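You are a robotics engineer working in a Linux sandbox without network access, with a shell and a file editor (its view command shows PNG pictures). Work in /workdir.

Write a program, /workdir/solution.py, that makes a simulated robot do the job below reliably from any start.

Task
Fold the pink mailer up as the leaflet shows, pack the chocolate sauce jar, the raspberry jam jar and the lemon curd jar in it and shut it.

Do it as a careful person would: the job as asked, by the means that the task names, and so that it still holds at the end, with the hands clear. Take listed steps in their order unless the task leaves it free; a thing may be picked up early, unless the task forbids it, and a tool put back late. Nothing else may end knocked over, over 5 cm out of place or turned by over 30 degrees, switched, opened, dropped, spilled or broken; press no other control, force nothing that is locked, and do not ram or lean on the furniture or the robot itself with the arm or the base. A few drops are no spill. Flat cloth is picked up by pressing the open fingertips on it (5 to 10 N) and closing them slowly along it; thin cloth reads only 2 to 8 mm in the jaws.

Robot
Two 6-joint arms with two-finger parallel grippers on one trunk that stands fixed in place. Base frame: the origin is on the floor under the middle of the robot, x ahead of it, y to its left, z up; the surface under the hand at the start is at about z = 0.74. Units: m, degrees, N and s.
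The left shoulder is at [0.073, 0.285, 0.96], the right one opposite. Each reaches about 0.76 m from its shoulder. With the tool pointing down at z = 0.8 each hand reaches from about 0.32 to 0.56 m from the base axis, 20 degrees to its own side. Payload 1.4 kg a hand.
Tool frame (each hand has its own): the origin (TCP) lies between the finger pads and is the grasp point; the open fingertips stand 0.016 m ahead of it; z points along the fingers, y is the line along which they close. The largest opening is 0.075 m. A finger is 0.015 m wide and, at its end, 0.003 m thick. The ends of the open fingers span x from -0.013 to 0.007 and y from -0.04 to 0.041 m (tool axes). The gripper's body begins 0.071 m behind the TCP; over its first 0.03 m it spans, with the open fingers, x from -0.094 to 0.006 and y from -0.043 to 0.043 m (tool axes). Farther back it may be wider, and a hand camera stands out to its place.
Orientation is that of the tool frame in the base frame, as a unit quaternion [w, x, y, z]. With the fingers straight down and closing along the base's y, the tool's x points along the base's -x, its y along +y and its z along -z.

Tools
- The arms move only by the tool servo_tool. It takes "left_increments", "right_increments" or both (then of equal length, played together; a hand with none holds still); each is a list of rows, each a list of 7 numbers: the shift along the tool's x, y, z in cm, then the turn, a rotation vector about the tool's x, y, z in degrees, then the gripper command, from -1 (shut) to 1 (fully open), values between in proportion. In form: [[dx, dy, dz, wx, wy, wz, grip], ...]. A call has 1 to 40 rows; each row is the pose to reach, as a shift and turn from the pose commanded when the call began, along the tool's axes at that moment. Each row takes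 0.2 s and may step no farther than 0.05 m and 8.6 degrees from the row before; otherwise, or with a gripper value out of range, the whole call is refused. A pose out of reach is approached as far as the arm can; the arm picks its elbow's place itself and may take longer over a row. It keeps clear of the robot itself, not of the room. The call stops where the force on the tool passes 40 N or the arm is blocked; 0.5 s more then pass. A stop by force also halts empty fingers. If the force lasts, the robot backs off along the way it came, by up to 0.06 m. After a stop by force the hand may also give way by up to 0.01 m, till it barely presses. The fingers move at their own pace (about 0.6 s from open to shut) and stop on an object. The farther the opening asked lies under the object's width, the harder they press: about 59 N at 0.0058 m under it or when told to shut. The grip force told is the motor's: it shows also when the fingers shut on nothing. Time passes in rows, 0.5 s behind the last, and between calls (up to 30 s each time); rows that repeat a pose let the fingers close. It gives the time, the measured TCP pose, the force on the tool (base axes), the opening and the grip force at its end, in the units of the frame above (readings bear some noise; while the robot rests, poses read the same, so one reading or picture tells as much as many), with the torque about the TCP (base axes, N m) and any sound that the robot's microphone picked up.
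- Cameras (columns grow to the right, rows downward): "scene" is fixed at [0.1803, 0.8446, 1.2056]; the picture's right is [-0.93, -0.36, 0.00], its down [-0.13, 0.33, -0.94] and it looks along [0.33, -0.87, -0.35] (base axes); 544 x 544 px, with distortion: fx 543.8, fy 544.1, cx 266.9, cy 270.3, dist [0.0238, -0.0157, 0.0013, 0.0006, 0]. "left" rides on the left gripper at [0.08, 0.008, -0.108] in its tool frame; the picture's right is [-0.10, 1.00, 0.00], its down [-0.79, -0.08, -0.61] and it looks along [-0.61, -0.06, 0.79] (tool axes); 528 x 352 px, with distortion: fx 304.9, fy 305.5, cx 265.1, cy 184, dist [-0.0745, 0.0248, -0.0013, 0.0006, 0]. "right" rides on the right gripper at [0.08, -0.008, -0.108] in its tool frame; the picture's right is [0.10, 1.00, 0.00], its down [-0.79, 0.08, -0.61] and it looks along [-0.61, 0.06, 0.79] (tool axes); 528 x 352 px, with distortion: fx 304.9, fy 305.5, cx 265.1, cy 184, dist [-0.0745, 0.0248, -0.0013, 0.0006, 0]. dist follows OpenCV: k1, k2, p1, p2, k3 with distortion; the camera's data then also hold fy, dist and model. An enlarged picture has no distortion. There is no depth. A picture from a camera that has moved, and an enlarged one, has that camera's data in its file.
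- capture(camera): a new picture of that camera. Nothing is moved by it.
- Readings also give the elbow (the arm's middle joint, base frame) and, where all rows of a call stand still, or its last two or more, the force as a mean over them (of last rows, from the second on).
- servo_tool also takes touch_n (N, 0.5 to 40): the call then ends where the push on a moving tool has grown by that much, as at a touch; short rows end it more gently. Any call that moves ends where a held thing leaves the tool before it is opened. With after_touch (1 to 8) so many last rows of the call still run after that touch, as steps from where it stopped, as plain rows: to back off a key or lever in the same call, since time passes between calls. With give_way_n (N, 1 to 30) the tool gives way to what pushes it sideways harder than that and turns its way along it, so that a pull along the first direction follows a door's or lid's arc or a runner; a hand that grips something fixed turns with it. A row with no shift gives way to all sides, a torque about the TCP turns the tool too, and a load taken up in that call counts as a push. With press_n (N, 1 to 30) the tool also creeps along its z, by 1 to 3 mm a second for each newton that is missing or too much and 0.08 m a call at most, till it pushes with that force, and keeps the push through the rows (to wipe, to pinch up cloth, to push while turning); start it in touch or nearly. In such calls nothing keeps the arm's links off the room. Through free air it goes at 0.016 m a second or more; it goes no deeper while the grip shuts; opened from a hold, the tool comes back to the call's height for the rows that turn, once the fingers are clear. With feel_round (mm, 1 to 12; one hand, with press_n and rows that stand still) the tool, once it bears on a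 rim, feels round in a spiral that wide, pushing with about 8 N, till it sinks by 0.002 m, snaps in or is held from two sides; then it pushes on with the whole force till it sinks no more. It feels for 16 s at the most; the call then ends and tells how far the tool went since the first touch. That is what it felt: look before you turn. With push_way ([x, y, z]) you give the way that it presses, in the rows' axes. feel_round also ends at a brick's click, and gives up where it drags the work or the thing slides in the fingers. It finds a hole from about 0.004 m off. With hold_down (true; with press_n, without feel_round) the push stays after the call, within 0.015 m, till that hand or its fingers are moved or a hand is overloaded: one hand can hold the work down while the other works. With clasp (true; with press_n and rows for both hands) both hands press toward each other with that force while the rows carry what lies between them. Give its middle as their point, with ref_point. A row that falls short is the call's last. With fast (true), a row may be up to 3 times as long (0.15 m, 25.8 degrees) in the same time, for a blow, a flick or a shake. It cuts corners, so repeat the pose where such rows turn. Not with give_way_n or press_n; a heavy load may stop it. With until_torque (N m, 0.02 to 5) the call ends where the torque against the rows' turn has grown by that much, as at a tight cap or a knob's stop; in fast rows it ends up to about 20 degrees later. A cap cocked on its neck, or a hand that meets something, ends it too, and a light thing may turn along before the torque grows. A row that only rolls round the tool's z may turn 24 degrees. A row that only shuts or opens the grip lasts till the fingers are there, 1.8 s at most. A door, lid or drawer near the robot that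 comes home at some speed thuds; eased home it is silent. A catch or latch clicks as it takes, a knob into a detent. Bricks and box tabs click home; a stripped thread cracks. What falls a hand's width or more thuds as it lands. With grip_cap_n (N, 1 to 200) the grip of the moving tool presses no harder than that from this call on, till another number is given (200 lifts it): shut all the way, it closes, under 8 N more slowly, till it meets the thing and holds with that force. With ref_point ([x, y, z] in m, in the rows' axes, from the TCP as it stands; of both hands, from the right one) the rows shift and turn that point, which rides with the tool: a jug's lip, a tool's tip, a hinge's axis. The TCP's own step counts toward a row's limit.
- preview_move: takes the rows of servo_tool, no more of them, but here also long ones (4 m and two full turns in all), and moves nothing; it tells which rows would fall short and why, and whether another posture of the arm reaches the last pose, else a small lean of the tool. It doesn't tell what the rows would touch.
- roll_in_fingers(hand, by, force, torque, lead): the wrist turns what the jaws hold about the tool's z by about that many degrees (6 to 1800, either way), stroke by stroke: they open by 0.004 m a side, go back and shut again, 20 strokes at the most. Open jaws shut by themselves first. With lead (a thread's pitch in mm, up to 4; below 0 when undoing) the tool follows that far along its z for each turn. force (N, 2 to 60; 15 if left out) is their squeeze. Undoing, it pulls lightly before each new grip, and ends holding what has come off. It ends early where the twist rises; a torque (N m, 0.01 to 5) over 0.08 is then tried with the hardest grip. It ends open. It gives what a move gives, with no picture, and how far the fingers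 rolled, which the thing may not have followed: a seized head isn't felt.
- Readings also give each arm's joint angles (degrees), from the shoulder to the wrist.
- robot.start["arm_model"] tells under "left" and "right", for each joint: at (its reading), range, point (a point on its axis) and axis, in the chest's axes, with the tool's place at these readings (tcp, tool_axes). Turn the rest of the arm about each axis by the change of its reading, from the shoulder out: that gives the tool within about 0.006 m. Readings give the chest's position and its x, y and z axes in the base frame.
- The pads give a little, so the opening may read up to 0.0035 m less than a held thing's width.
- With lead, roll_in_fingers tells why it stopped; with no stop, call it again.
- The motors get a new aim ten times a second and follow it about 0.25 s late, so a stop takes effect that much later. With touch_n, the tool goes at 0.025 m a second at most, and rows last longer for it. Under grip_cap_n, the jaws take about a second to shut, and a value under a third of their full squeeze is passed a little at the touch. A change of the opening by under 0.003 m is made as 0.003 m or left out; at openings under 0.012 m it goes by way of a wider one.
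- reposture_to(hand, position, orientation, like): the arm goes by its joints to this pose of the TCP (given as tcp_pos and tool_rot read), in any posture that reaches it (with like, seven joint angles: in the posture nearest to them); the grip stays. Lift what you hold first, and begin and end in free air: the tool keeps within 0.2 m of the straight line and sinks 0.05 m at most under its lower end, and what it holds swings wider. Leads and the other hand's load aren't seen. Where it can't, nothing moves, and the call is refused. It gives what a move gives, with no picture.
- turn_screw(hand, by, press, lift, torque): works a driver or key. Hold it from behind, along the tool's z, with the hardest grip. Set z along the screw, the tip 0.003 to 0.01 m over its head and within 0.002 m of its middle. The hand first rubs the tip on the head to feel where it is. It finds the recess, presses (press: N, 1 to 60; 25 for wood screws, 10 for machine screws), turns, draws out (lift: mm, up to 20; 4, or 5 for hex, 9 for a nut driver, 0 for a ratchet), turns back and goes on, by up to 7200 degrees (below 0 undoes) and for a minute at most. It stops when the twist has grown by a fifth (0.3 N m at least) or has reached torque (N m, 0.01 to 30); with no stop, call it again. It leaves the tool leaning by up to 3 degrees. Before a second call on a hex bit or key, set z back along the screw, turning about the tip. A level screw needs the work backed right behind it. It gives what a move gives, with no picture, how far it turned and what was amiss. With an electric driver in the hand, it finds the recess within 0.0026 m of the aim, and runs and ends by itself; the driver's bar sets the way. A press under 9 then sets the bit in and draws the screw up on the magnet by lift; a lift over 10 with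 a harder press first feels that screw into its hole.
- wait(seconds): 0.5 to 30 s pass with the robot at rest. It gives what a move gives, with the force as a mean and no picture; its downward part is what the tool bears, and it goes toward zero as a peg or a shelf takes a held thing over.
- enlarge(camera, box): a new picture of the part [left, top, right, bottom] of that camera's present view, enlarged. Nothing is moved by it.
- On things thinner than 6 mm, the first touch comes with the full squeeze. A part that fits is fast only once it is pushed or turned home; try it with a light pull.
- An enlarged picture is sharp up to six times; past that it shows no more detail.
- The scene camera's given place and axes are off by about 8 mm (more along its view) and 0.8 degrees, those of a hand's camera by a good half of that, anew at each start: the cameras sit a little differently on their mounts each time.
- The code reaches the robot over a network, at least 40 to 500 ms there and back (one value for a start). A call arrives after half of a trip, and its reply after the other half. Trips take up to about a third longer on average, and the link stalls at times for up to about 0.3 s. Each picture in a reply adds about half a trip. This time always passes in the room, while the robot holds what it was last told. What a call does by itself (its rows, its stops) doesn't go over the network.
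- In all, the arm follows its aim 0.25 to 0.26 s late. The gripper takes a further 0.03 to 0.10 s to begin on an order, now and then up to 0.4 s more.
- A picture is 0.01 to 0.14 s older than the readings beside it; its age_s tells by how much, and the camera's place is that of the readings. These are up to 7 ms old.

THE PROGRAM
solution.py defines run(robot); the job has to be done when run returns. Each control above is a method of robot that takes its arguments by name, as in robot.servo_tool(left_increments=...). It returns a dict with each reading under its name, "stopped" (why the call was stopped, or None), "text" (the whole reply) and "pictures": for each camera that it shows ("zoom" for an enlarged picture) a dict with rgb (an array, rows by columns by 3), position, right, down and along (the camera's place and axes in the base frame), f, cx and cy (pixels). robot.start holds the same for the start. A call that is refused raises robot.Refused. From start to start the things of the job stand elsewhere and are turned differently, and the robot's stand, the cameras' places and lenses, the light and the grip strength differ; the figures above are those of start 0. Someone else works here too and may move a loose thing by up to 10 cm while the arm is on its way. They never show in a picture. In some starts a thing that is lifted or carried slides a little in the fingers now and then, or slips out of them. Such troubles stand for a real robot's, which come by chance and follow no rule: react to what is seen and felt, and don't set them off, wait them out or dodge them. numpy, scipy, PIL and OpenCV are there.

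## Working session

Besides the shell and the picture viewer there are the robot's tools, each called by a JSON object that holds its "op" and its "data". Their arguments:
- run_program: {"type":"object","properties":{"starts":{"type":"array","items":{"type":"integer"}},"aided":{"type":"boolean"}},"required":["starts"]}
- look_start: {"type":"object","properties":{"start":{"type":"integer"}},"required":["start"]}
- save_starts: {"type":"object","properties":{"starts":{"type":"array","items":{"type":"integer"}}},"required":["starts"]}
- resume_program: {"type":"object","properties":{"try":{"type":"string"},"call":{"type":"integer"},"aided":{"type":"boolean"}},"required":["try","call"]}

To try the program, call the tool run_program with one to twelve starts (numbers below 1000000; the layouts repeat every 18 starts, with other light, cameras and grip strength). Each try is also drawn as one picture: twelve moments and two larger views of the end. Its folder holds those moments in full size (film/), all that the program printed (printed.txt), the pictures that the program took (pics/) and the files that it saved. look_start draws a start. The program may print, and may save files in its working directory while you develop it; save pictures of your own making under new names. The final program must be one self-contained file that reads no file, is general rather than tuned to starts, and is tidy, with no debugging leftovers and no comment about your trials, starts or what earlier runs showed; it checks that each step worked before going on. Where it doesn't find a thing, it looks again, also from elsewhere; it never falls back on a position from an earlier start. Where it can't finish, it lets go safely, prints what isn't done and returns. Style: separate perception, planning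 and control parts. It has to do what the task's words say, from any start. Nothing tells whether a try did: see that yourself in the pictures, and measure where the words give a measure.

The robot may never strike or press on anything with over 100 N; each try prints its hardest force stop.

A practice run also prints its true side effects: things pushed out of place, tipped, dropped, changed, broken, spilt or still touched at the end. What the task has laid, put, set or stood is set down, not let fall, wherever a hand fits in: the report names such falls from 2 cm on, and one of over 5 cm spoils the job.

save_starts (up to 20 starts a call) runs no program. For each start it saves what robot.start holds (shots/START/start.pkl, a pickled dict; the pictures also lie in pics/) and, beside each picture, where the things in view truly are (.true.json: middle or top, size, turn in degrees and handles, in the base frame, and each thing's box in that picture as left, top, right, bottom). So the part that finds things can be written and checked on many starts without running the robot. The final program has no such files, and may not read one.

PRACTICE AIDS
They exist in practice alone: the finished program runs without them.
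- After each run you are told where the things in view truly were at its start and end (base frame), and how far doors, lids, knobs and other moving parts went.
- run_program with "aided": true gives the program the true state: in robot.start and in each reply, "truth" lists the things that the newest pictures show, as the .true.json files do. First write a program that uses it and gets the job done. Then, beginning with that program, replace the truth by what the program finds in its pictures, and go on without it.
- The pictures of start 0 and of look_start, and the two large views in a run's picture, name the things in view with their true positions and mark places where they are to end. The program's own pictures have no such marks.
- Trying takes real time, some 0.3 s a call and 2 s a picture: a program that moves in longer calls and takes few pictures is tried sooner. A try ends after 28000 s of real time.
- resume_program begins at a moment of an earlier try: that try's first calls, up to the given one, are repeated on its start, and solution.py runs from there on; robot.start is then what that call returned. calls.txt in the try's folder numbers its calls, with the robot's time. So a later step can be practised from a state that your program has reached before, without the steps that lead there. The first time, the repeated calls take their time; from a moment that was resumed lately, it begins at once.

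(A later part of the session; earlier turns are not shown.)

{"op": "run_program", "data": {"starts": [17,10,1,14], "aided": true}}

```text
start 17: the program ran to its end; ended at 426 s after 224 calls; force stops 0; side effects: none; picture: runs/057_start17/film.png
truly, at the start (base frame, m): pink mailer middle [0.293, -0.003, 0.741], turned -59.0 degrees; chocolate sauce jar middle [0.574, -0.261, 0.759], turned -173.0 degrees; pink mailer inside top [0.296, -0.001, 0.743], turned -59.0 degrees; raspberry jam jar middle [0.471, 0.467, 0.759], turned -145.0 degrees; lemon curd jar middle [0.489, -0.231, 0.759], turned -58.0 degrees; pink mailer left outer wall middle [0.223, 0.113, 0.741], turned to -0.0 degrees (shut 90.0, open 0.0); pink mailer left wall top middle [0.205, 0.143, 0.741], turned to 0.0 degrees (shut 90.0, open 0.0); pink mailer left back ear middle [0.303, 0.149, 0.741], turned to 0.0 degrees (shut 90.0, open 0.0); pink mailer left inner wall middle [0.188, 0.172, 0.741], turned to 0.0 degrees (shut 90.0, open 0.0); pink mailer back wall middle [0.369, 0.043, 0.741], turned to -0.0 degrees (shut 90.0, open 0.0); pink mailer front wall middle [0.218, -0.048, 0.741], turned to 0.0 degrees (shut 90.0, open 0.0); pink mailer left lid wing middle [0.383, 0.186, 0.741], turned to 0.0 degrees (shut 90.0, open 0.0); pink mailer lid middle [0.442, 0.087, 0.741], turned to -0.0 degrees (shut 90.0, open 0.0); pink mailer right outer wall middle [0.362, -0.119, 0.741], turned to -0.0 degrees (shut 90.0, open 0.0); pink mailer right back ear middle [0.432, -0.065, 0.741], turned to 0.0 degrees (shut 90.0, open 0.0); pink mailer right front ear middle [0.283, -0.155, 0.741], turned to -0.0 degrees (shut 90.0, open 0.0)
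truly, at the end (base frame, m): pink mailer middle [0.351, -0.031, 0.742], turned -116.0 degrees; chocolate sauce jar middle [0.449, -0.328, 0.759], turned -173.0 degrees; pink mailer inside top [0.355, -0.032, 0.743], turned -116.0 degrees; raspberry jam jar middle [0.471, 0.467, 0.759], turned -145.0 degrees; lemon curd jar middle [0.283, -0.323, 0.759], turned -149.0 degrees; pink mailer right wall top middle [0.277, -0.184, 0.742], turned to 0.2 degrees (shut 90.0, open 0.0); pink mailer right inner wall middle [0.262, -0.215, 0.742], turned to -0.1 degrees (shut 90.0, open 0.0); pink mailer right front ear middle [0.229, -0.111, 0.765], turned to 0.0 degrees (shut 90.0, open 0.0); pink mailer right outer wall middle [0.292, -0.152, 0.742], turned to 0.0 degrees (shut 90.0, open 0.0); pink mailer left inner wall middle [0.439, 0.153, 0.742], turned to 0.1 degrees (shut 90.0, open 0.0); pink mailer left wall top middle [0.425, 0.122, 0.742], turned to -0.1 degrees (shut 90.0, open 0.0); pink mailer left outer wall middle [0.409, 0.091, 0.742], turned to 0.0 degrees (shut 90.0, open 0.0); pink mailer left front ear middle [0.338, 0.115, 0.765], turned to 0.0 degrees (shut 90.0, open 0.0); pink mailer right back ear middle [0.375, -0.181, 0.742], turned to 0.2 degrees (shut 90.0, open 0.0); pink mailer left back ear middle [0.483, 0.044, 0.742], turned to 0.2 degrees (shut 90.0, open 0.0); pink mailer front wall middle [0.283, 0.002, 0.766], turned to 52.0 degrees (shut 90.0, open 0.0)
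truly, parts that move: pink mailer left outer wall turns from 90 (shut) to 0 (open) degrees: -0 at the start, -0 to 0.3 on the way, 0 at the end; pink mailer left wall top turns from 90 (shut) to 0 (open) degrees: 0 at the start, -0.1 to 0 on the way, -0.1 at the end; pink mailer left back ear turns from 90 (shut) to 0 (open) degrees: 0 at the start, 0 to 0.2 on the way, 0.2 at the end; pink mailer left inner wall turns from 90 (shut) to 0 (open) degrees: 0 at the start, 0 to 0.1 on the way, 0.1 at the end; pink mailer back wall turns from 90 (shut) to 0 (open) degrees: -0 at the start, -0.3 to 0.3 on the way, 0.1 at the end; pink mailer front wall turns from 90 (shut) to 0 (open) degrees: 0 at the start, 0 to 88.4 on the way, 52 at the end; pink mailer left lid wing turns from 90 (shut) to 0 (open) degrees: 0 at the start, 0 to 0.3 on the way, 0.1 at the end; pink mailer lid turns from 90 (shut) to 0 (open) degrees: -0 at the start, -0 to -0 on the way, -0 at the end
folding the front wall: a pose was out of reach
folding the front wall: a pose was out of reach
folding the front wall: a pose was out of reach

start 10: the program ran to its end; ended at 254 s after 166 calls; force stops 0; side effects: none; picture: runs/057_start10/film.png
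truly, at the start (base frame, m): pink mailer middle [0.257, -0.124, 0.741], turned -98.0 degrees; chocolate sauce jar middle [0.477, -0.53, 0.759], turned -128.0 degrees; pink mailer inside top [0.261, -0.124, 0.743], turned -98.0 degrees; raspberry jam jar middle [0.398, 0.117, 0.759], turned 70.0 degrees; lemon curd jar middle [0.627, -0.243, 0.759], turned 54.0 degrees; pink mailer left outer wall middle [0.277, 0.01, 0.741], turned to -0.0 degrees (shut 90.0, open 0.0); pink mailer left wall top middle [0.282, 0.044, 0.741], turned to 0.0 degrees (shut 90.0, open 0.0); pink mailer right inner wall middle [0.227, -0.326, 0.741], turned to 0.0 degrees (shut 90.0, open 0.0); pink mailer left inner wall middle [0.287, 0.078, 0.741], turned to 0.0 degrees (shut 90.0, open 0.0); pink mailer right wall top middle [0.232, -0.292, 0.741], turned to 0.0 degrees (shut 90.0, open 0.0); pink mailer left back ear middle [0.361, -0.013, 0.741], turned to 0.0 degrees (shut 90.0, open 0.0); pink mailer left front ear middle [0.189, 0.012, 0.741], turned to -0.0 degrees (shut 90.0, open 0.0); pink mailer right outer wall middle [0.237, -0.257, 0.741], turned to -0.0 degrees (shut 90.0, open 0.0); pink mailer right back ear middle [0.324, -0.26, 0.741], turned to 0.0 degrees (shut 90.0, open 0.0); pink mailer right lid wing middle [0.413, -0.264, 0.741], turned to 0.0 degrees (shut 90.0, open 0.0); pink mailer back wall middle [0.344, -0.137, 0.741], turned to -0.0 degrees (shut 90.0, open 0.0)
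truly, at the end (base frame, m): pink mailer middle [0.251, -0.126, 0.742], turned -97.0 degrees; chocolate sauce jar middle [0.477, -0.53, 0.759], turned -128.0 degrees; pink mailer inside top [0.255, -0.127, 0.743], turned -97.0 degrees; raspberry jam jar middle [0.398, 0.117, 0.759], turned 70.0 degrees; lemon curd jar middle [0.627, -0.243, 0.759], turned 54.0 degrees; pink mailer right back ear middle [0.323, -0.26, 0.742], turned to 0.0 degrees (shut 90.0, open 0.0); pink mailer right wall top middle [0.231, -0.295, 0.742], turned to 0.0 degrees (shut 90.0, open 0.0); pink mailer right outer wall middle [0.235, -0.26, 0.742], turned to 0.0 degrees (shut 90.0, open 0.0); pink mailer right lid wing middle [0.411, -0.261, 0.742], turned to 0.0 degrees (shut 90.0, open 0.0); pink mailer right inner wall middle [0.227, -0.329, 0.742], turned to 0.0 degrees (shut 90.0, open 0.0); pink mailer back wall middle [0.339, -0.136, 0.742], turned to 0.0 degrees (shut 90.0, open 0.0); pink mailer lid middle [0.424, -0.147, 0.742], turned to 0.0 degrees (shut 90.0, open 0.0); pink mailer left inner wall middle [0.275, 0.077, 0.742], turned to 0.1 degrees (shut 90.0, open 0.0); pink mailer tuck flap middle [0.507, -0.156, 0.742], turned to 0.0 degrees (shut 90.0, open 0.0); pink mailer front wall middle [0.164, -0.116, 0.742], turned to 0.1 degrees (shut 90.0, open 0.0); pink mailer left wall top middle [0.271, 0.043, 0.742], turned to 0.6 degrees (shut 90.0, open 0.0)
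truly, parts that move: pink mailer left outer wall turns from 90 (shut) to 0 (open) degrees: -0 at the start, -0 to -0 on the way, -0 at the end; pink mailer left wall top turns from 90 (shut) to 0 (open) degrees: 0 at the start, 0 to 0.6 on the way, 0.6 at the end; pink mailer right inner wall turns from 90 (shut) to 0 (open) degrees: 0 at the start, 0 to 0 on the way, 0 at the end; pink mailer left inner wall turns from 90 (shut) to 0 (open) degrees: 0 at the start, 0 to 0.1 on the way, 0.1 at the end; pink mailer right wall top turns from 90 (shut) to 0 (open) degrees: 0 at the start, 0 to 0 on the way, 0 at the end; pink mailer left back ear turns from 90 (shut) to 0 (open) degrees: 0 at the start, 0 to 0 on the way, 0 at the end; pink mailer left front ear turns from 90 (shut) to 0 (open) degrees: -0 at the start, -0 to 0.3 on the way, 0 at the end; pink mailer right outer wall turns from 90 (shut) to 0 (open) degrees: -0 at the start, -0 to -0 on the way, 0 at the end
making room: the raspberry jam jar is not in the fingers
making room: the raspberry jam jar is not in the fingers
making room: the raspberry jam jar is not in the fingers
making room: the raspberry jam jar is not in the fingers
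making room: the raspberry jam jar is not in the fingers
making room: the raspberry jam jar is not in the fingers

start 1: the program ran to its end; ended at 442 s after 256 calls; force stops 1, the hardest at 40 N; side effects: none; picture: runs/057_start1/film.png
truly, at the start (base frame, m): pink mailer middle [0.327, 0.07, 0.741], turned -62.0 degrees; chocolate sauce jar middle [0.517, -0.195, 0.759], turned -117.0 degrees; pink mailer inside top [0.331, 0.072, 0.743], turned -62.0 degrees; raspberry jam jar middle [0.444, 0.39, 0.759], turned -170.0 degrees; lemon curd jar middle [0.612, -0.186, 0.759], turned 57.0 degrees; pink mailer left outer wall middle [0.264, 0.189, 0.741], turned to -0.0 degrees (shut 90.0, open 0.0); pink mailer left wall top middle [0.248, 0.22, 0.741], turned to 0.0 degrees (shut 90.0, open 0.0); pink mailer left back ear middle [0.345, 0.221, 0.741], turned to 0.0 degrees (shut 90.0, open 0.0); pink mailer left inner wall middle [0.232, 0.25, 0.741], turned to 0.0 degrees (shut 90.0, open 0.0); pink mailer left front ear middle [0.192, 0.14, 0.741], turned to -0.0 degrees (shut 90.0, open 0.0); pink mailer back wall middle [0.405, 0.111, 0.741], turned to -0.0 degrees (shut 90.0, open 0.0); pink mailer front wall middle [0.25, 0.029, 0.741], turned to 0.0 degrees (shut 90.0, open 0.0); pink mailer left lid wing middle [0.428, 0.254, 0.741], turned to 0.0 degrees (shut 90.0, open 0.0); pink mailer lid middle [0.481, 0.152, 0.741], turned to -0.0 degrees (shut 90.0, open 0.0); pink mailer right outer wall middle [0.39, -0.049, 0.741], turned to -0.0 degrees (shut 90.0, open 0.0); pink mailer right back ear middle [0.462, 0.0, 0.741], turned to 0.0 degrees (shut 90.0, open 0.0)
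truly, at the end (base frame, m): pink mailer middle [0.316, -0.032, 0.768], turned -102.0 degrees; chocolate sauce jar middle [0.434, -0.349, 0.759], turned -117.0 degrees; raspberry jam jar middle [0.444, 0.39, 0.759], turned -170.0 degrees; pink mailer left front ear middle [0.295, 0.1, 0.824], turned to -7.9 degrees (shut 90.0, open 0.0); pink mailer left wall top middle [0.352, 0.134, 0.768], turned to 0.2 degrees (shut 90.0, open 0.0); pink mailer right front ear middle [0.243, -0.144, 0.824], turned to -7.3 degrees (shut 90.0, open 0.0); pink mailer left inner wall middle [0.359, 0.167, 0.769], turned to 0.0 degrees (shut 90.0, open 0.0); pink mailer left outer wall middle [0.345, 0.1, 0.768], turned to 0.5 degrees (shut 90.0, open 0.0); pink mailer left back ear middle [0.421, 0.073, 0.742], turned to -0.2 degrees (shut 90.0, open 0.0); pink mailer front wall middle [0.273, -0.023, 0.824], turned to 73.6 degrees (shut 90.0, open 0.0); pink mailer right wall top middle [0.28, -0.198, 0.768], turned to 0.1 degrees (shut 90.0, open 0.0); pink mailer right outer wall middle [0.288, -0.164, 0.768], turned to 0.0 degrees (shut 90.0, open 0.0); pink mailer right inner wall middle [0.273, -0.232, 0.768], turned to -0.1 degrees (shut 90.0, open 0.0); pink mailer left lid wing middle [0.505, 0.045, 0.742], turned to 0.7 degrees (shut 90.0, open 0.0); pink mailer back wall middle [0.396, -0.05, 0.742], turned to 26.9 degrees (shut 90.0, open 0.0); pink mailer right back ear middle [0.368, -0.171, 0.742], turned to 0.1 degrees (shut 90.0, open 0.0)
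truly, parts that move: pink mailer left outer wall turns from 90 (shut) to 0 (open) degrees: -0 at the start, -0.6 to 2.7 on the way, 0.5 at the end; pink mailer left wall top turns from 90 (shut) to 0 (open) degrees: 0 at the start, -0.2 to 0.2 on the way, 0.2 at the end; pink mailer left back ear turns from 90 (shut) to 0 (open) degrees: 0 at the start, -1.1 to 0.7 on the way, -0.2 at the end; pink mailer left inner wall turns from 90 (shut) to 0 (open) degrees: 0 at the start, 0 to 0.2 on the way, 0 at the end; pink mailer left front ear turns from 90 (shut) to 0 (open) degrees: -0 at the start, -19.8 to 0.1 on the way, -7.9 at the end; pink mailer back wall turns from 90 (shut) to 0 (open) degrees: -0 at the start, -0.2 to 69.2 on the way, 26.9 at the end; pink mailer front wall turns from 90 (shut) to 0 (open) degrees: 0 at the start, 0 to 146.7 on the way, 73.6 at the end; pink mailer left lid wing turns from 90 (shut) to 0 (open) degrees: 0 at the start, 0 to 0.7 on the way, 0.7 at the end
lifting the front wall: stopped in row 3 (right hand): the force on the tool passed its limit at 40 N (the readings are from after the stop); the commanded pose is now the measured one

start 14: the program ran to its end; ended at 1035 s after 648 calls; force stops 0; side effects: none; picture: runs/057_start14/film.png
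truly, at the start (base frame, m): pink mailer middle [0.387, 0.033, 0.741], turned -104.0 degrees; chocolate sauce jar middle [0.583, -0.331, 0.759], turned 115.0 degrees; pink mailer inside top [0.391, 0.032, 0.743], turned -104.0 degrees; raspberry jam jar middle [0.507, 0.206, 0.759], turned 16.0 degrees; lemon curd jar middle [0.492, -0.293, 0.759], turned 2.0 degrees; pink mailer left front ear middle [0.332, 0.175, 0.741], turned to -0.0 degrees (shut 90.0, open 0.0); pink mailer front wall middle [0.302, 0.054, 0.741], turned to 0.0 degrees (shut 90.0, open 0.0); pink mailer left outer wall middle [0.419, 0.164, 0.741], turned to -0.0 degrees (shut 90.0, open 0.0); pink mailer left wall top middle [0.427, 0.198, 0.741], turned to 0.0 degrees (shut 90.0, open 0.0); pink mailer left inner wall middle [0.435, 0.232, 0.741], turned to 0.0 degrees (shut 90.0, open 0.0); pink mailer left back ear middle [0.501, 0.134, 0.741], turned to 0.0 degrees (shut 90.0, open 0.0); pink mailer back wall middle [0.473, 0.012, 0.741], turned to -0.0 degrees (shut 90.0, open 0.0); pink mailer right front ear middle [0.274, -0.068, 0.741], turned to -0.0 degrees (shut 90.0, open 0.0); pink mailer right outer wall middle [0.356, -0.098, 0.741], turned to -0.0 degrees (shut 90.0, open 0.0); pink mailer right wall top middle [0.348, -0.132, 0.741], turned to 0.0 degrees (shut 90.0, open 0.0); pink mailer left lid wing middle [0.584, 0.104, 0.741], turned to 0.0 degrees (shut 90.0, open 0.0)
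truly, at the end (base frame, m): pink mailer middle [0.356, 0.068, 0.741], turned -89.0 degrees; chocolate sauce jar middle [0.583, -0.331, 0.759], turned 115.0 degrees; pink mailer inside top [0.36, 0.068, 0.743], turned -89.0 degrees; raspberry jam jar middle [0.463, 0.383, 0.759], turned 16.0 degrees; lemon curd jar middle [0.455, -0.334, 0.759], turned 2.0 degrees; pink mailer left lid wing middle [0.447, 0.185, 0.854], turned to 0.2 degrees (shut 90.0, open 0.0); pink mailer left inner wall middle [0.352, 0.244, 0.811], turned to 1.0 degrees (shut 90.0, open 0.0); pink mailer right inner wall middle [0.36, -0.089, 0.799], turned to 58.4 degrees (shut 90.0, open 0.0); pink mailer right lid wing middle [0.453, -0.045, 0.854], turned to -0.4 degrees (shut 90.0, open 0.0); pink mailer left wall top middle [0.352, 0.22, 0.787], turned to 1.0 degrees (shut 90.0, open 0.0); pink mailer left back ear middle [0.396, 0.168, 0.778], turned to 92.6 degrees (shut 90.0, open 0.0); pink mailer right wall top middle [0.36, -0.096, 0.767], turned to 28.3 degrees (shut 90.0, open 0.0); pink mailer left outer wall middle [0.353, 0.194, 0.763], turned to 43.1 degrees (shut 90.0, open 0.0); pink mailer left front ear middle [0.317, 0.167, 0.775], turned to 90.2 degrees (shut 90.0, open 0.0); pink mailer right back ear middle [0.401, -0.031, 0.778], turned to 90.1 degrees (shut 90.0, open 0.0); pink mailer right outer wall middle [0.359, -0.065, 0.753], turned to 21.6 degrees (shut 90.0, open 0.0)
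truly, parts that move: pink mailer left front ear turns from 90 (shut) to 0 (open) degrees: -0 at the start, -20.4 to 169.1 on the way, 90.2 at the end; pink mailer front wall turns from 90 (shut) to 0 (open) degrees: 0 at the start, 0 to 147.3 on the way, 81.6 at the end; pink mailer left outer wall turns from 90 (shut) to 0 (open) degrees: -0 at the start, -2.3 to 90.4 on the way, 43.1 at the end; pink mailer left wall top turns from 90 (shut) to 0 (open) degrees: 0 at the start, -0.5 to 11.7 on the way, 1 at the end; pink mailer left inner wall turns from 90 (shut) to 0 (open) degrees: 0 at the start, -0.5 to 10.8 on the way, 1 at the end; pink mailer left back ear turns from 90 (shut) to 0 (open) degrees: 0 at the start, -4.1 to 172 on the way, 92.6 at the end; pink mailer back wall turns from 90 (shut) to 0 (open) degrees: -0 at the start, -0.1 to 136.3 on the way, 71.4 at the end; pink mailer right front ear turns from 90 (shut) to 0 (open) degrees: -0 at the start, -20.4 to 170 on the way, 90 at the end
locking the right inner wall: a pose was out of reach
locking the right inner wall: a pose was out of reach
locking the right inner wall: a pose was out of reach
```

```bash
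cd /workdir; ls; wc -l dev/*.py
```

```text
dev
dev_ctx7a
dev_ctx8a
pics
runs
shots
solution.py
start0
w
   74 dev/coll.py
   58 dev/dry.py
  103 dev/harness.py
   11 dev/mont.py
  370 dev/s1_geom.py
  249 dev/s2_see.py
  241 dev/s3_plan.py
  203 dev/s4_ctl.py
  489 dev/s5_job.py
 1798 total
```

```bash
cd /workdir; cat dev/s1_geom.py
```

```text
"""Fold a roll-end mailer, pack three jars in it and shut it.

Lengths are in mm and angles in degrees. The mailer's frame lies on the table under the middle of its
base: X to its right, Y toward its lid, Z up. Strokes are written for the left side (side = -1) and
mirrored for the right one (side = +1).
"""
import re

import cv2
import numpy as np
from scipy.optimize import least_squares
from scipy.spatial import cKDTree
from scipy.spatial.transform import Rotation

# ----------------------------------------------------------------------------------------------
# Geometry
# ----------------------------------------------------------------------------------------------
UP = np.array([0., 0., 1.])
LEFT, RIGHT = BOTH = -1, 1
TABLE = 740.0


def turn(vector):
    return Rotation.from_rotvec(np.array(vector, float), degrees=True).as_matrix()


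def turn_of(matrix):
    return Rotation.from_matrix(matrix).as_rotvec(degrees=True)


def frame(rotation=np.eye(3), position=(0, 0, 0)):
    pose = np.eye(4)
    pose[:3, :3], pose[:3, 3] = rotation, position
    return pose


def inverse(pose):
    return frame(pose[:3, :3].T, -pose[:3, :3].T @ pose[:3, 3])


def apply(pose, points):
    return np.asarray(points, float) @ pose[:3, :3].T + pose[:3, 3]


def nudge(pose, x):
    """The pose shifted by x[:3] and turned by x[3:6] in its own axes."""
    return pose @ frame(turn(x[3:6]), x[:3])


def difference(a, b):
    d = inverse(a) @ b
    return np.r_[d[:3, 3], turn_of(d[:3, :3])]


def between(a, b, share):
    return nudge(a, difference(a, b) * share)


def shifted(pose, shift):
    return frame(pose[:3, :3], pose[:3, 3] + shift)


def on_table(x, y, yaw):
    return frame(turn(UP * yaw), (x, y, TABLE))


def polar(angle):
    return np.array([np.cos(np.radians(angle)), np.sin(np.radians(angle))])


def norm(v):
    return np.linalg.norm(v, axis=-1)


def ramp(value, low, high):
    return np.clip((value - low) / (high - low), 0, 1)


def block(xs, ys, zs):
    return [(x, y, z) for x in xs for y in ys for z in zs]


def filled(corners):
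    """Points all through a convex solid."""
    corners = np.array(corners, float)
    return np.concatenate([np.linspace(a, b, int(norm(b - a) / 18) + 2) for k, a in enumerate(corners) for b in corners[:k]])


# ----------------------------------------------------------------------------------------------
# Model of the arms
# ----------------------------------------------------------------------------------------------
UPPER_ARM, FOREARM, ELBOW_KINK, WRIST, HAND, FINGER_OFFSET = 264.1, 252.1, np.radians(13.74), 74.0, 166.3, 44.0
JOINT_LOW = np.array([-148, -88, 2, -88, 2, -118.])
JOINT_HIGH = np.array([148, 118, 175, 88, 178, 118.])
STIFFNESS = np.radians([80, 80, 80, 10, 10, 10.])       # N m per degree of the servos
FLEX = np.array([.04, .04, .04, .9, .9, .9])             # degrees per N m that the motors do not see
OPENING = 75.0
TIP = np.array([0, 0, 16.])
FINGER = np.array([(5, 0, 16), (5, 2.4, 16), (-4, 0, 16), (-4, 2.4, 16), (5, 7, -11), (5, 22.4, -48), (5, 22.4, -71),
                   (5, 2.5, -71), (-15, 0, 4), (-45, 1.5, -27), (-94, 2.5, -57), (-94, 20, -57), (-94, 20, -71)])
FINGER_EDGES = np.concatenate([np.linspace(a, b, 28) for a, b in (
    ((5, 0, 16), (5, 0, -38)), ((5, 2.4, 16), (5, 7, -11)), ((5, 7, -11), (5, 18, -38)),
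    ((-4, 0, 16), (-45, 1.5, -27)), ((-4, 2.4, 16), (-45, 9, -27)))])
FINGER_SILHOUETTE = [[(5, 59.86, -48), (5, 44.54, -11.43), (4.75, 39.88, 16), (4, 37.5, 16)],
                     [(-4, 37.5, 18.5), (-15, 36.86, 4.14), (-45, 39.04, -27)]]
FINGER_SOLID = filled(FINGER)
HAND_SOLID = np.r_[filled(block((-94, 6), (-43, 43), (-71, -101))), filled(block((-72, -16), (-28, 28), (-101, -200))),
                   filled(block((72, 102), (-22, 22), (-100, -135)))]
WRIST_SOLID = filled(block((-76, 45), (-25, 25), (-25, 25)))


def arm_base(side):
    return np.array([60.2, -300. * side, 960.])


def joints_for(side, pose):
    """Joint angles that put the tool at the pose, and the reach that is left over."""
    x, z = pose[:3, 0], pose[:3, 2]
    wrist = pose[:3, 3] - HAND * z - FINGER_OFFSET * x - arm_base(side)
    azimuth = np.arctan2(wrist[1], wrist[0])
    out = np.array([np.cos(azimuth), np.sin(azimuth), 0])
    pitch = np.arctan2(z @ out, z[2]) % (2 * np.pi)
    a, b = wrist @ out - 20 - WRIST * np.sin(pitch), wrist[2] - WRIST * np.cos(pitch)
    bend = np.arccos(np.clip((a * a + b * b - UPPER_ARM ** 2 - FOREARM ** 2) / (2 * UPPER_ARM * FOREARM), -1, 1))
    shoulder = np.arctan2(a, b) - np.arctan2(FOREARM * np.sin(bend), UPPER_ARM + FOREARM * np.cos(bend))
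    elbow = bend + ELBOW_KINK
    x0 = np.cos(pitch) * out - np.sin(pitch) * UP
    swing = np.arccos(np.clip(z[0] * out[1] - z[1] * out[0], -1, 1))
    roll = np.arctan2(np.cross(x, x0) @ z, x0 @ x)
    angles = np.degrees([-azimuth, shoulder, elbow, pitch - shoulder - elbow, swing, roll])
    return angles, UPPER_ARM + FOREARM - np.hypot(a, b)


def arm_chain(side, angles):
    """Tool pose, and a point and the direction of each joint's axis."""
    a, b, c, d, e, f = np.radians(angles)
    out, across = np.array([np.cos(a), -np.sin(a), 0]), np.array([np.sin(a), np.cos(a), 0])

    def way(pitch):
        return np.sin(pitch) * out + np.cos(pitch) * UP
    links = [arm_base(side), 20 * out, UPPER_ARM * way(b), FOREARM * way(b + c - ELBOW_KINK), WRIST * way(b + c + d), np.zeros(3)]
    points = np.cumsum(links, axis=0)
    x0, z = way(b + c + d + np.pi / 2), np.sin(e) * way(b + c + d) - np.cos(e) * across
    x = np.cos(f) * x0 + np.sin(f) * np.cross(x0, z)
    pose = frame(np.c_[x, np.cross(z, x), z], points[5] + HAND * z + FINGER_OFFSET * x)
    return pose, points, np.array([-UP, across, across, across, -x0, -z])


def joint_torques(points, axes, at, force):
    return (axes * np.cross((at - points) / 1000, force)).sum(1)


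def gravity_torques(side, angles):
    pose, p, axes = arm_chain(side, angles)
    masses = [(1.3, (p[1] + p[2]) / 2), (1.0, (p[2] + p[3]) / 2), (.45, (p[3] + p[4]) / 2),
              (.35, p[4] + 20 * pose[:3, 2]), (.65, p[4] + pose[:3, :3] @ (10, 0, 75))]
    return sum(joint_torques(p, axes, at, -9.81 * mass * UP) * (np.arange(6) <= k + 1) for k, (mass, at) in enumerate(masses))


def comfort(side, pose):
    """How far the pose keeps from the arm's limits; below 0 it is out of reach."""
    angles, slack = joints_for(side, pose)
    return min(slack / 3, (angles - JOINT_LOW).min(), (JOINT_HIGH - angles).min())


def hand_points(side, pose, opening):
    """Points all through the fingers, the hand, its camera and the wrist's housing."""
    finger = FINGER_SOLID + (0, opening / 2, 0)
    _, points, axes = arm_chain(side, joints_for(side, pose)[0])
    housing = frame(np.c_[-axes[4], axes[3], np.cross(axes[3], axes[4])], points[4])
    return np.r_[apply(pose, np.r_[finger, finger * (1, -1, 1), HAND_SOLID]), apply(housing, WRIST_SOLID)]


def hand_rotation(head, pitch=0, roll=0):
    """head: where the hand's camera looks, from X; pitch points the fingers that way, roll to the left of it."""
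    return turn(UP * head) @ turn((roll, 0, 0)) @ turn((0, -pitch, 0)) @ np.diag([-1., 1, -1])


class Goal:
    """A true tool pose, an opening (None: as it is) and a force that the tool's point `at` is to exert there."""

    def __init__(self, pose, jaw=None, force=(0, 0, 0), at=TIP):
        self.pose, self.jaw, self.force, self.at = pose, jaw, np.array(force, float), np.array(at, float)


def finger_tip(which, opening):
    return np.array([0, which * opening / 2, 16])


# ----------------------------------------------------------------------------------------------
# Model of the mailer and the jars
# ----------------------------------------------------------------------------------------------
CARD = 3.0
JAR_RADIUS, JAR_HEIGHT = 22., 39.


def blank_panels():
    """name -> (parent, hinge point, hinge direction, cut lines, outline), all in the flat blank."""
    def mirrored(points):
        return [(-x, y) for x, y in points]

    def flipped(points):
        return [(x, -y) for x, y in points]

    def strip(x, y0, y1):
        return [(x, y0), (x, y1), (-x, y1), (-x, y0)]
    notch = [(11 * c, -119.3 + 11 * s) for c, s in polar(np.linspace(0, 180, 7)).T]
    lip = [(100, -119.3), *notch, (-100, -119.3)]
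    tuck = [(86.6, 229.3), (86.7, 262), (85, 269.6), (80.5, 276.5), (73.2, 281.5), (65.5, 283.2)]
    tuck += mirrored(tuck)[::-1]
    slot = [(93.9, 17.5), (93.9, 41.5), (99, 41.5), (99, 17.5), (93.9, 17.5)]
    slots = [slot, mirrored(slot), flipped(slot), flipped(mirrored(slot))]
    ear = [(100, -116.5), (126, -115), (151.3, -101), (151.3, -63.2), (147.7, -59.6), (100, -59.6)]
    outer = [(103.3, 56.2), (108.5, 57.6), (166.3, 57.6)]
    top = [(166.3, 53.6), (173, 53.3)]
    inner = [(173, 53.3), (233, 50.4), (233, 40.8), (236, 38.3), (236, 20.6), (233, 18.4)]
    inner += flipped(inner)[::-1]
    wing = [(92.1, 121.7), (100.5, 122.7), (108.6, 126.1), (118.2, 132.8), (128, 142.7), (138.6, 157), (145, 167.2),
            (145, 201.8), (92.1, 221)]
    panels = {'base': (None, (0, 56.5), (-1, 0), slots, strip(103.3, -56.5, 56.5)),
              'front': ('base', (0, -56.5), (-1, 0), [lip], [(100, -56.5), *lip, (-100, -56.5)]),
              'back': ('base', (0, 56.5), (1, 0), [], strip(100, 56.5, 119.4)),
              'lid': ('back', (0, 119.4), (1, 0), [], strip(92.1, 119.4, 229.3)),
              'tuck': ('lid', (0, 229.3), (1, 0), [tuck], tuck)}
    for side in (LEFT, RIGHT):
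        sided = mirrored if side == LEFT else list
        for name, parent, x, cuts, outline in (
                ('front ear', 'front', 100, [ear], ear),
                ('back ear', 'back', 100, [flipped(ear)], flipped(ear)),
                ('outer wall', 'base', 103.3, [outer, flipped(outer)], outer + flipped(outer)[::-1]),
                ('wall top', part(side, 'outer wall'), 166.3, [top, flipped(top)], top + flipped(top)[::-1]),
                ('inner wall', part(side, 'wall top'), 173, [inner], inner),
                ('wing', 'lid', 92.1, [wing], wing)):
            panels[part(side, name)] = (parent, (side * x, 0), (0, -side), [sided(c) for c in cuts], sided(outline))
    return panels


def part(side, name=''):
    return ('left ' if side == LEFT else 'right ') + name


PANELS = blank_panels()
NAMES = list(PANELS)
MAP_ORIGIN = np.array([250, 130])


def panel_map():
    """Half-millimetre raster of the flat blank that holds each panel's number."""
    numbers = np.full((860, 1000), -1, np.int32)
    shapes = [(PANELS[name][4], k) for k, name in enumerate(NAMES)] + [(slot, -1) for slot in PANELS['base'][3]]
    for outline, number in shapes:
        cv2.fillPoly(numbers, [np.round((np.array(outline) + MAP_ORIGIN) * 2).astype(np.int32)], number)
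    return numbers


PANEL_MAP = panel_map()


def panel_at(xy):
    cell = np.clip(np.round((xy + MAP_ORIGIN) * 2).astype(int), 0, np.array(PANEL_MAP.shape[::-1]) - 1)
    return PANEL_MAP[cell[..., 1], cell[..., 0]]


def rim_samples():
    """Points along all cut edges: panel number, place, direction of the edge, outward direction."""
    rows = []
    for number, name in enumerate(NAMES):
        for cut in PANELS[name][3]:
            for a, b in zip(np.array(cut[:-1], float), np.array(cut[1:], float)):
                length = norm(b - a)
                along = (b - a) / length
                out = np.array([along[1], -along[0]])
                if panel_at((a + b) / 2 + 1.2 * out) == number:
                    out = -out
                count = round(length / 3) if length > 4 else 0
                rows += [(number, *(a + (b - a) * (k + .5) / count), 0, *along, 0, *out, 0) for k in range(count)]
    rows = np.array(rows)
    return rows[:, 0].astype(int), rows[:, 1:4], rows[:, 4:7], rows[:, 7:10]


def face_samples(step):
    grid = np.stack(np.meshgrid(np.arange(-240, 241, step), np.arange(-115, 290, step), [0.]), -1).reshape(-1, 3)
    numbers = panel_at(grid[:, :2])
    return numbers[numbers >= 0], grid[numbers >= 0]


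RIM_PANEL, RIM_POINT, RIM_ALONG, RIM_OUT = rim_samples()
FACE_PANEL, FACE_POINT = face_samples(12)


def hinge(point, axis, angle):
    rotation, point = turn(np.array([*axis, 0.]) * angle), np.array([*point, 0.])
    return frame(rotation, point - rotation @ point)


def panel_frames(angles):
    """For each panel, the pose that takes it from the flat blank to its place in the mailer's frame."""
    frames = {None: frame(position=UP * CARD / 2)}
    for name, (parent, point, axis, _, _) in PANELS.items():
        frames[name] = frames[parent] @ hinge(point, axis, angles.get(name, 0.))
    return np.array([frames[name] for name in NAMES])


def placed(frames, numbers, points):
    return np.einsum('nij,nj->ni', frames[numbers, :3, :3], points) + frames[numbers, :3, 3]


def in_sight(frames, eye, points, numbers):
    """Which points are not hidden from the eye by a panel other than their own."""
    eyes = np.einsum('pji,pj->pi', frames[:, :3, :3], eye - frames[:, :3, 3])[:, None]
    local = np.einsum('pji,pnj->pni', frames[:, :3, :3], points[None] - frames[:, None, :3, 3])
    crosses = local[..., 2] * eyes[..., 2] < 0
    share = eyes[..., 2] / np.where(crosses, eyes[..., 2] - local[..., 2], 1)
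    hit = panel_at(eyes[..., :2] + (local[..., :2] - eyes[..., :2]) * share[..., None])
    each = np.arange(len(frames))[:, None]
    return ~(crosses & (hit == each) & (each != numbers)).any(0)


def named(side, name):
    return name if name in PANELS else part(side, name)


class Mailer:
    """Where the mailer lies and how far each crease is folded; the base's angle is its tilt about its back edge."""

    def __init__(self, place, angles=()):
        self.place = np.array(place, float)
        self.pose = on_table(*self.place)
        self.angles = dict(dict.fromkeys(NAMES, 0.), **dict(angles))

    def but(self, angles):
        return Mailer(self.place, {**self.angles, **angles})

    def at(self, place):
        return Mailer(place, self.angles)

    def angle(self, side, name):
        return self.angles[named(side, name)]

    def point(self, name, flat):
        """Where a point of a panel is in the mailer's frame."""
        return apply(panel_frames(self.angles)[NAMES.index(name)], flat)

    def hand(self, side, point, head, pitch=0, roll=0, at=TIP):
        """Tool pose that puts the tool's point `at` on a point, all as written for the left side."""
        if side == RIGHT:
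            point, head, roll, at = np.multiply(point, (-1, 1, 1)), 180 - head, -roll, np.multiply(at, (1, -1, 1))
        rotation = hand_rotation(head, pitch, roll)
        return self.pose @ frame(rotation, point - rotation @ at)

    def against(self, side, name, flat, head, pitch=0, roll=0, force=0, jaw=0, at=TIP, face=1):
        """Goal at which the fingers, their point `at` by a panel's point, bear on its outer (1) or inner (-1) face."""
        number = NAMES.index(named(side, name))
        panel = self.pose @ panel_frames(self.angles)[number]
        pose = self.hand(side, self.local(side, apply(panel, (-side * flat[0], flat[1], 0))), head, pitch, roll, at)
        fingers = np.concatenate([(FINGER_EDGES + (0, jaw / 2, 0)) * (1, which, 1) for which in (1, -1) if which * at[1] * side <= 0])
        points = apply(inverse(panel) @ pose, fingers)
        depth = (face * points[panel_at(points[:, :2]) == number, 2]).max(initial=0) + CARD / 2
        push = face * panel[:3, 2]
        return Goal(shifted(pose, -depth * push), jaw, force * push, np.multiply(at, (1, -side, 1)))

    def cloud(self):
        frames = panel_frames(self.angles)
        return apply(self.pose, np.r_[placed(frames, FACE_PANEL, FACE_POINT), placed(frames, RIM_PANEL, RIM_POINT)])

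    def vector(self, side, vector):
        return self.pose[:3, :3] @ np.multiply(vector, (-side, 1, 1))

    def local(self, side, point):
        return apply(inverse(self.pose), point) * (-side, 1, 1)
```

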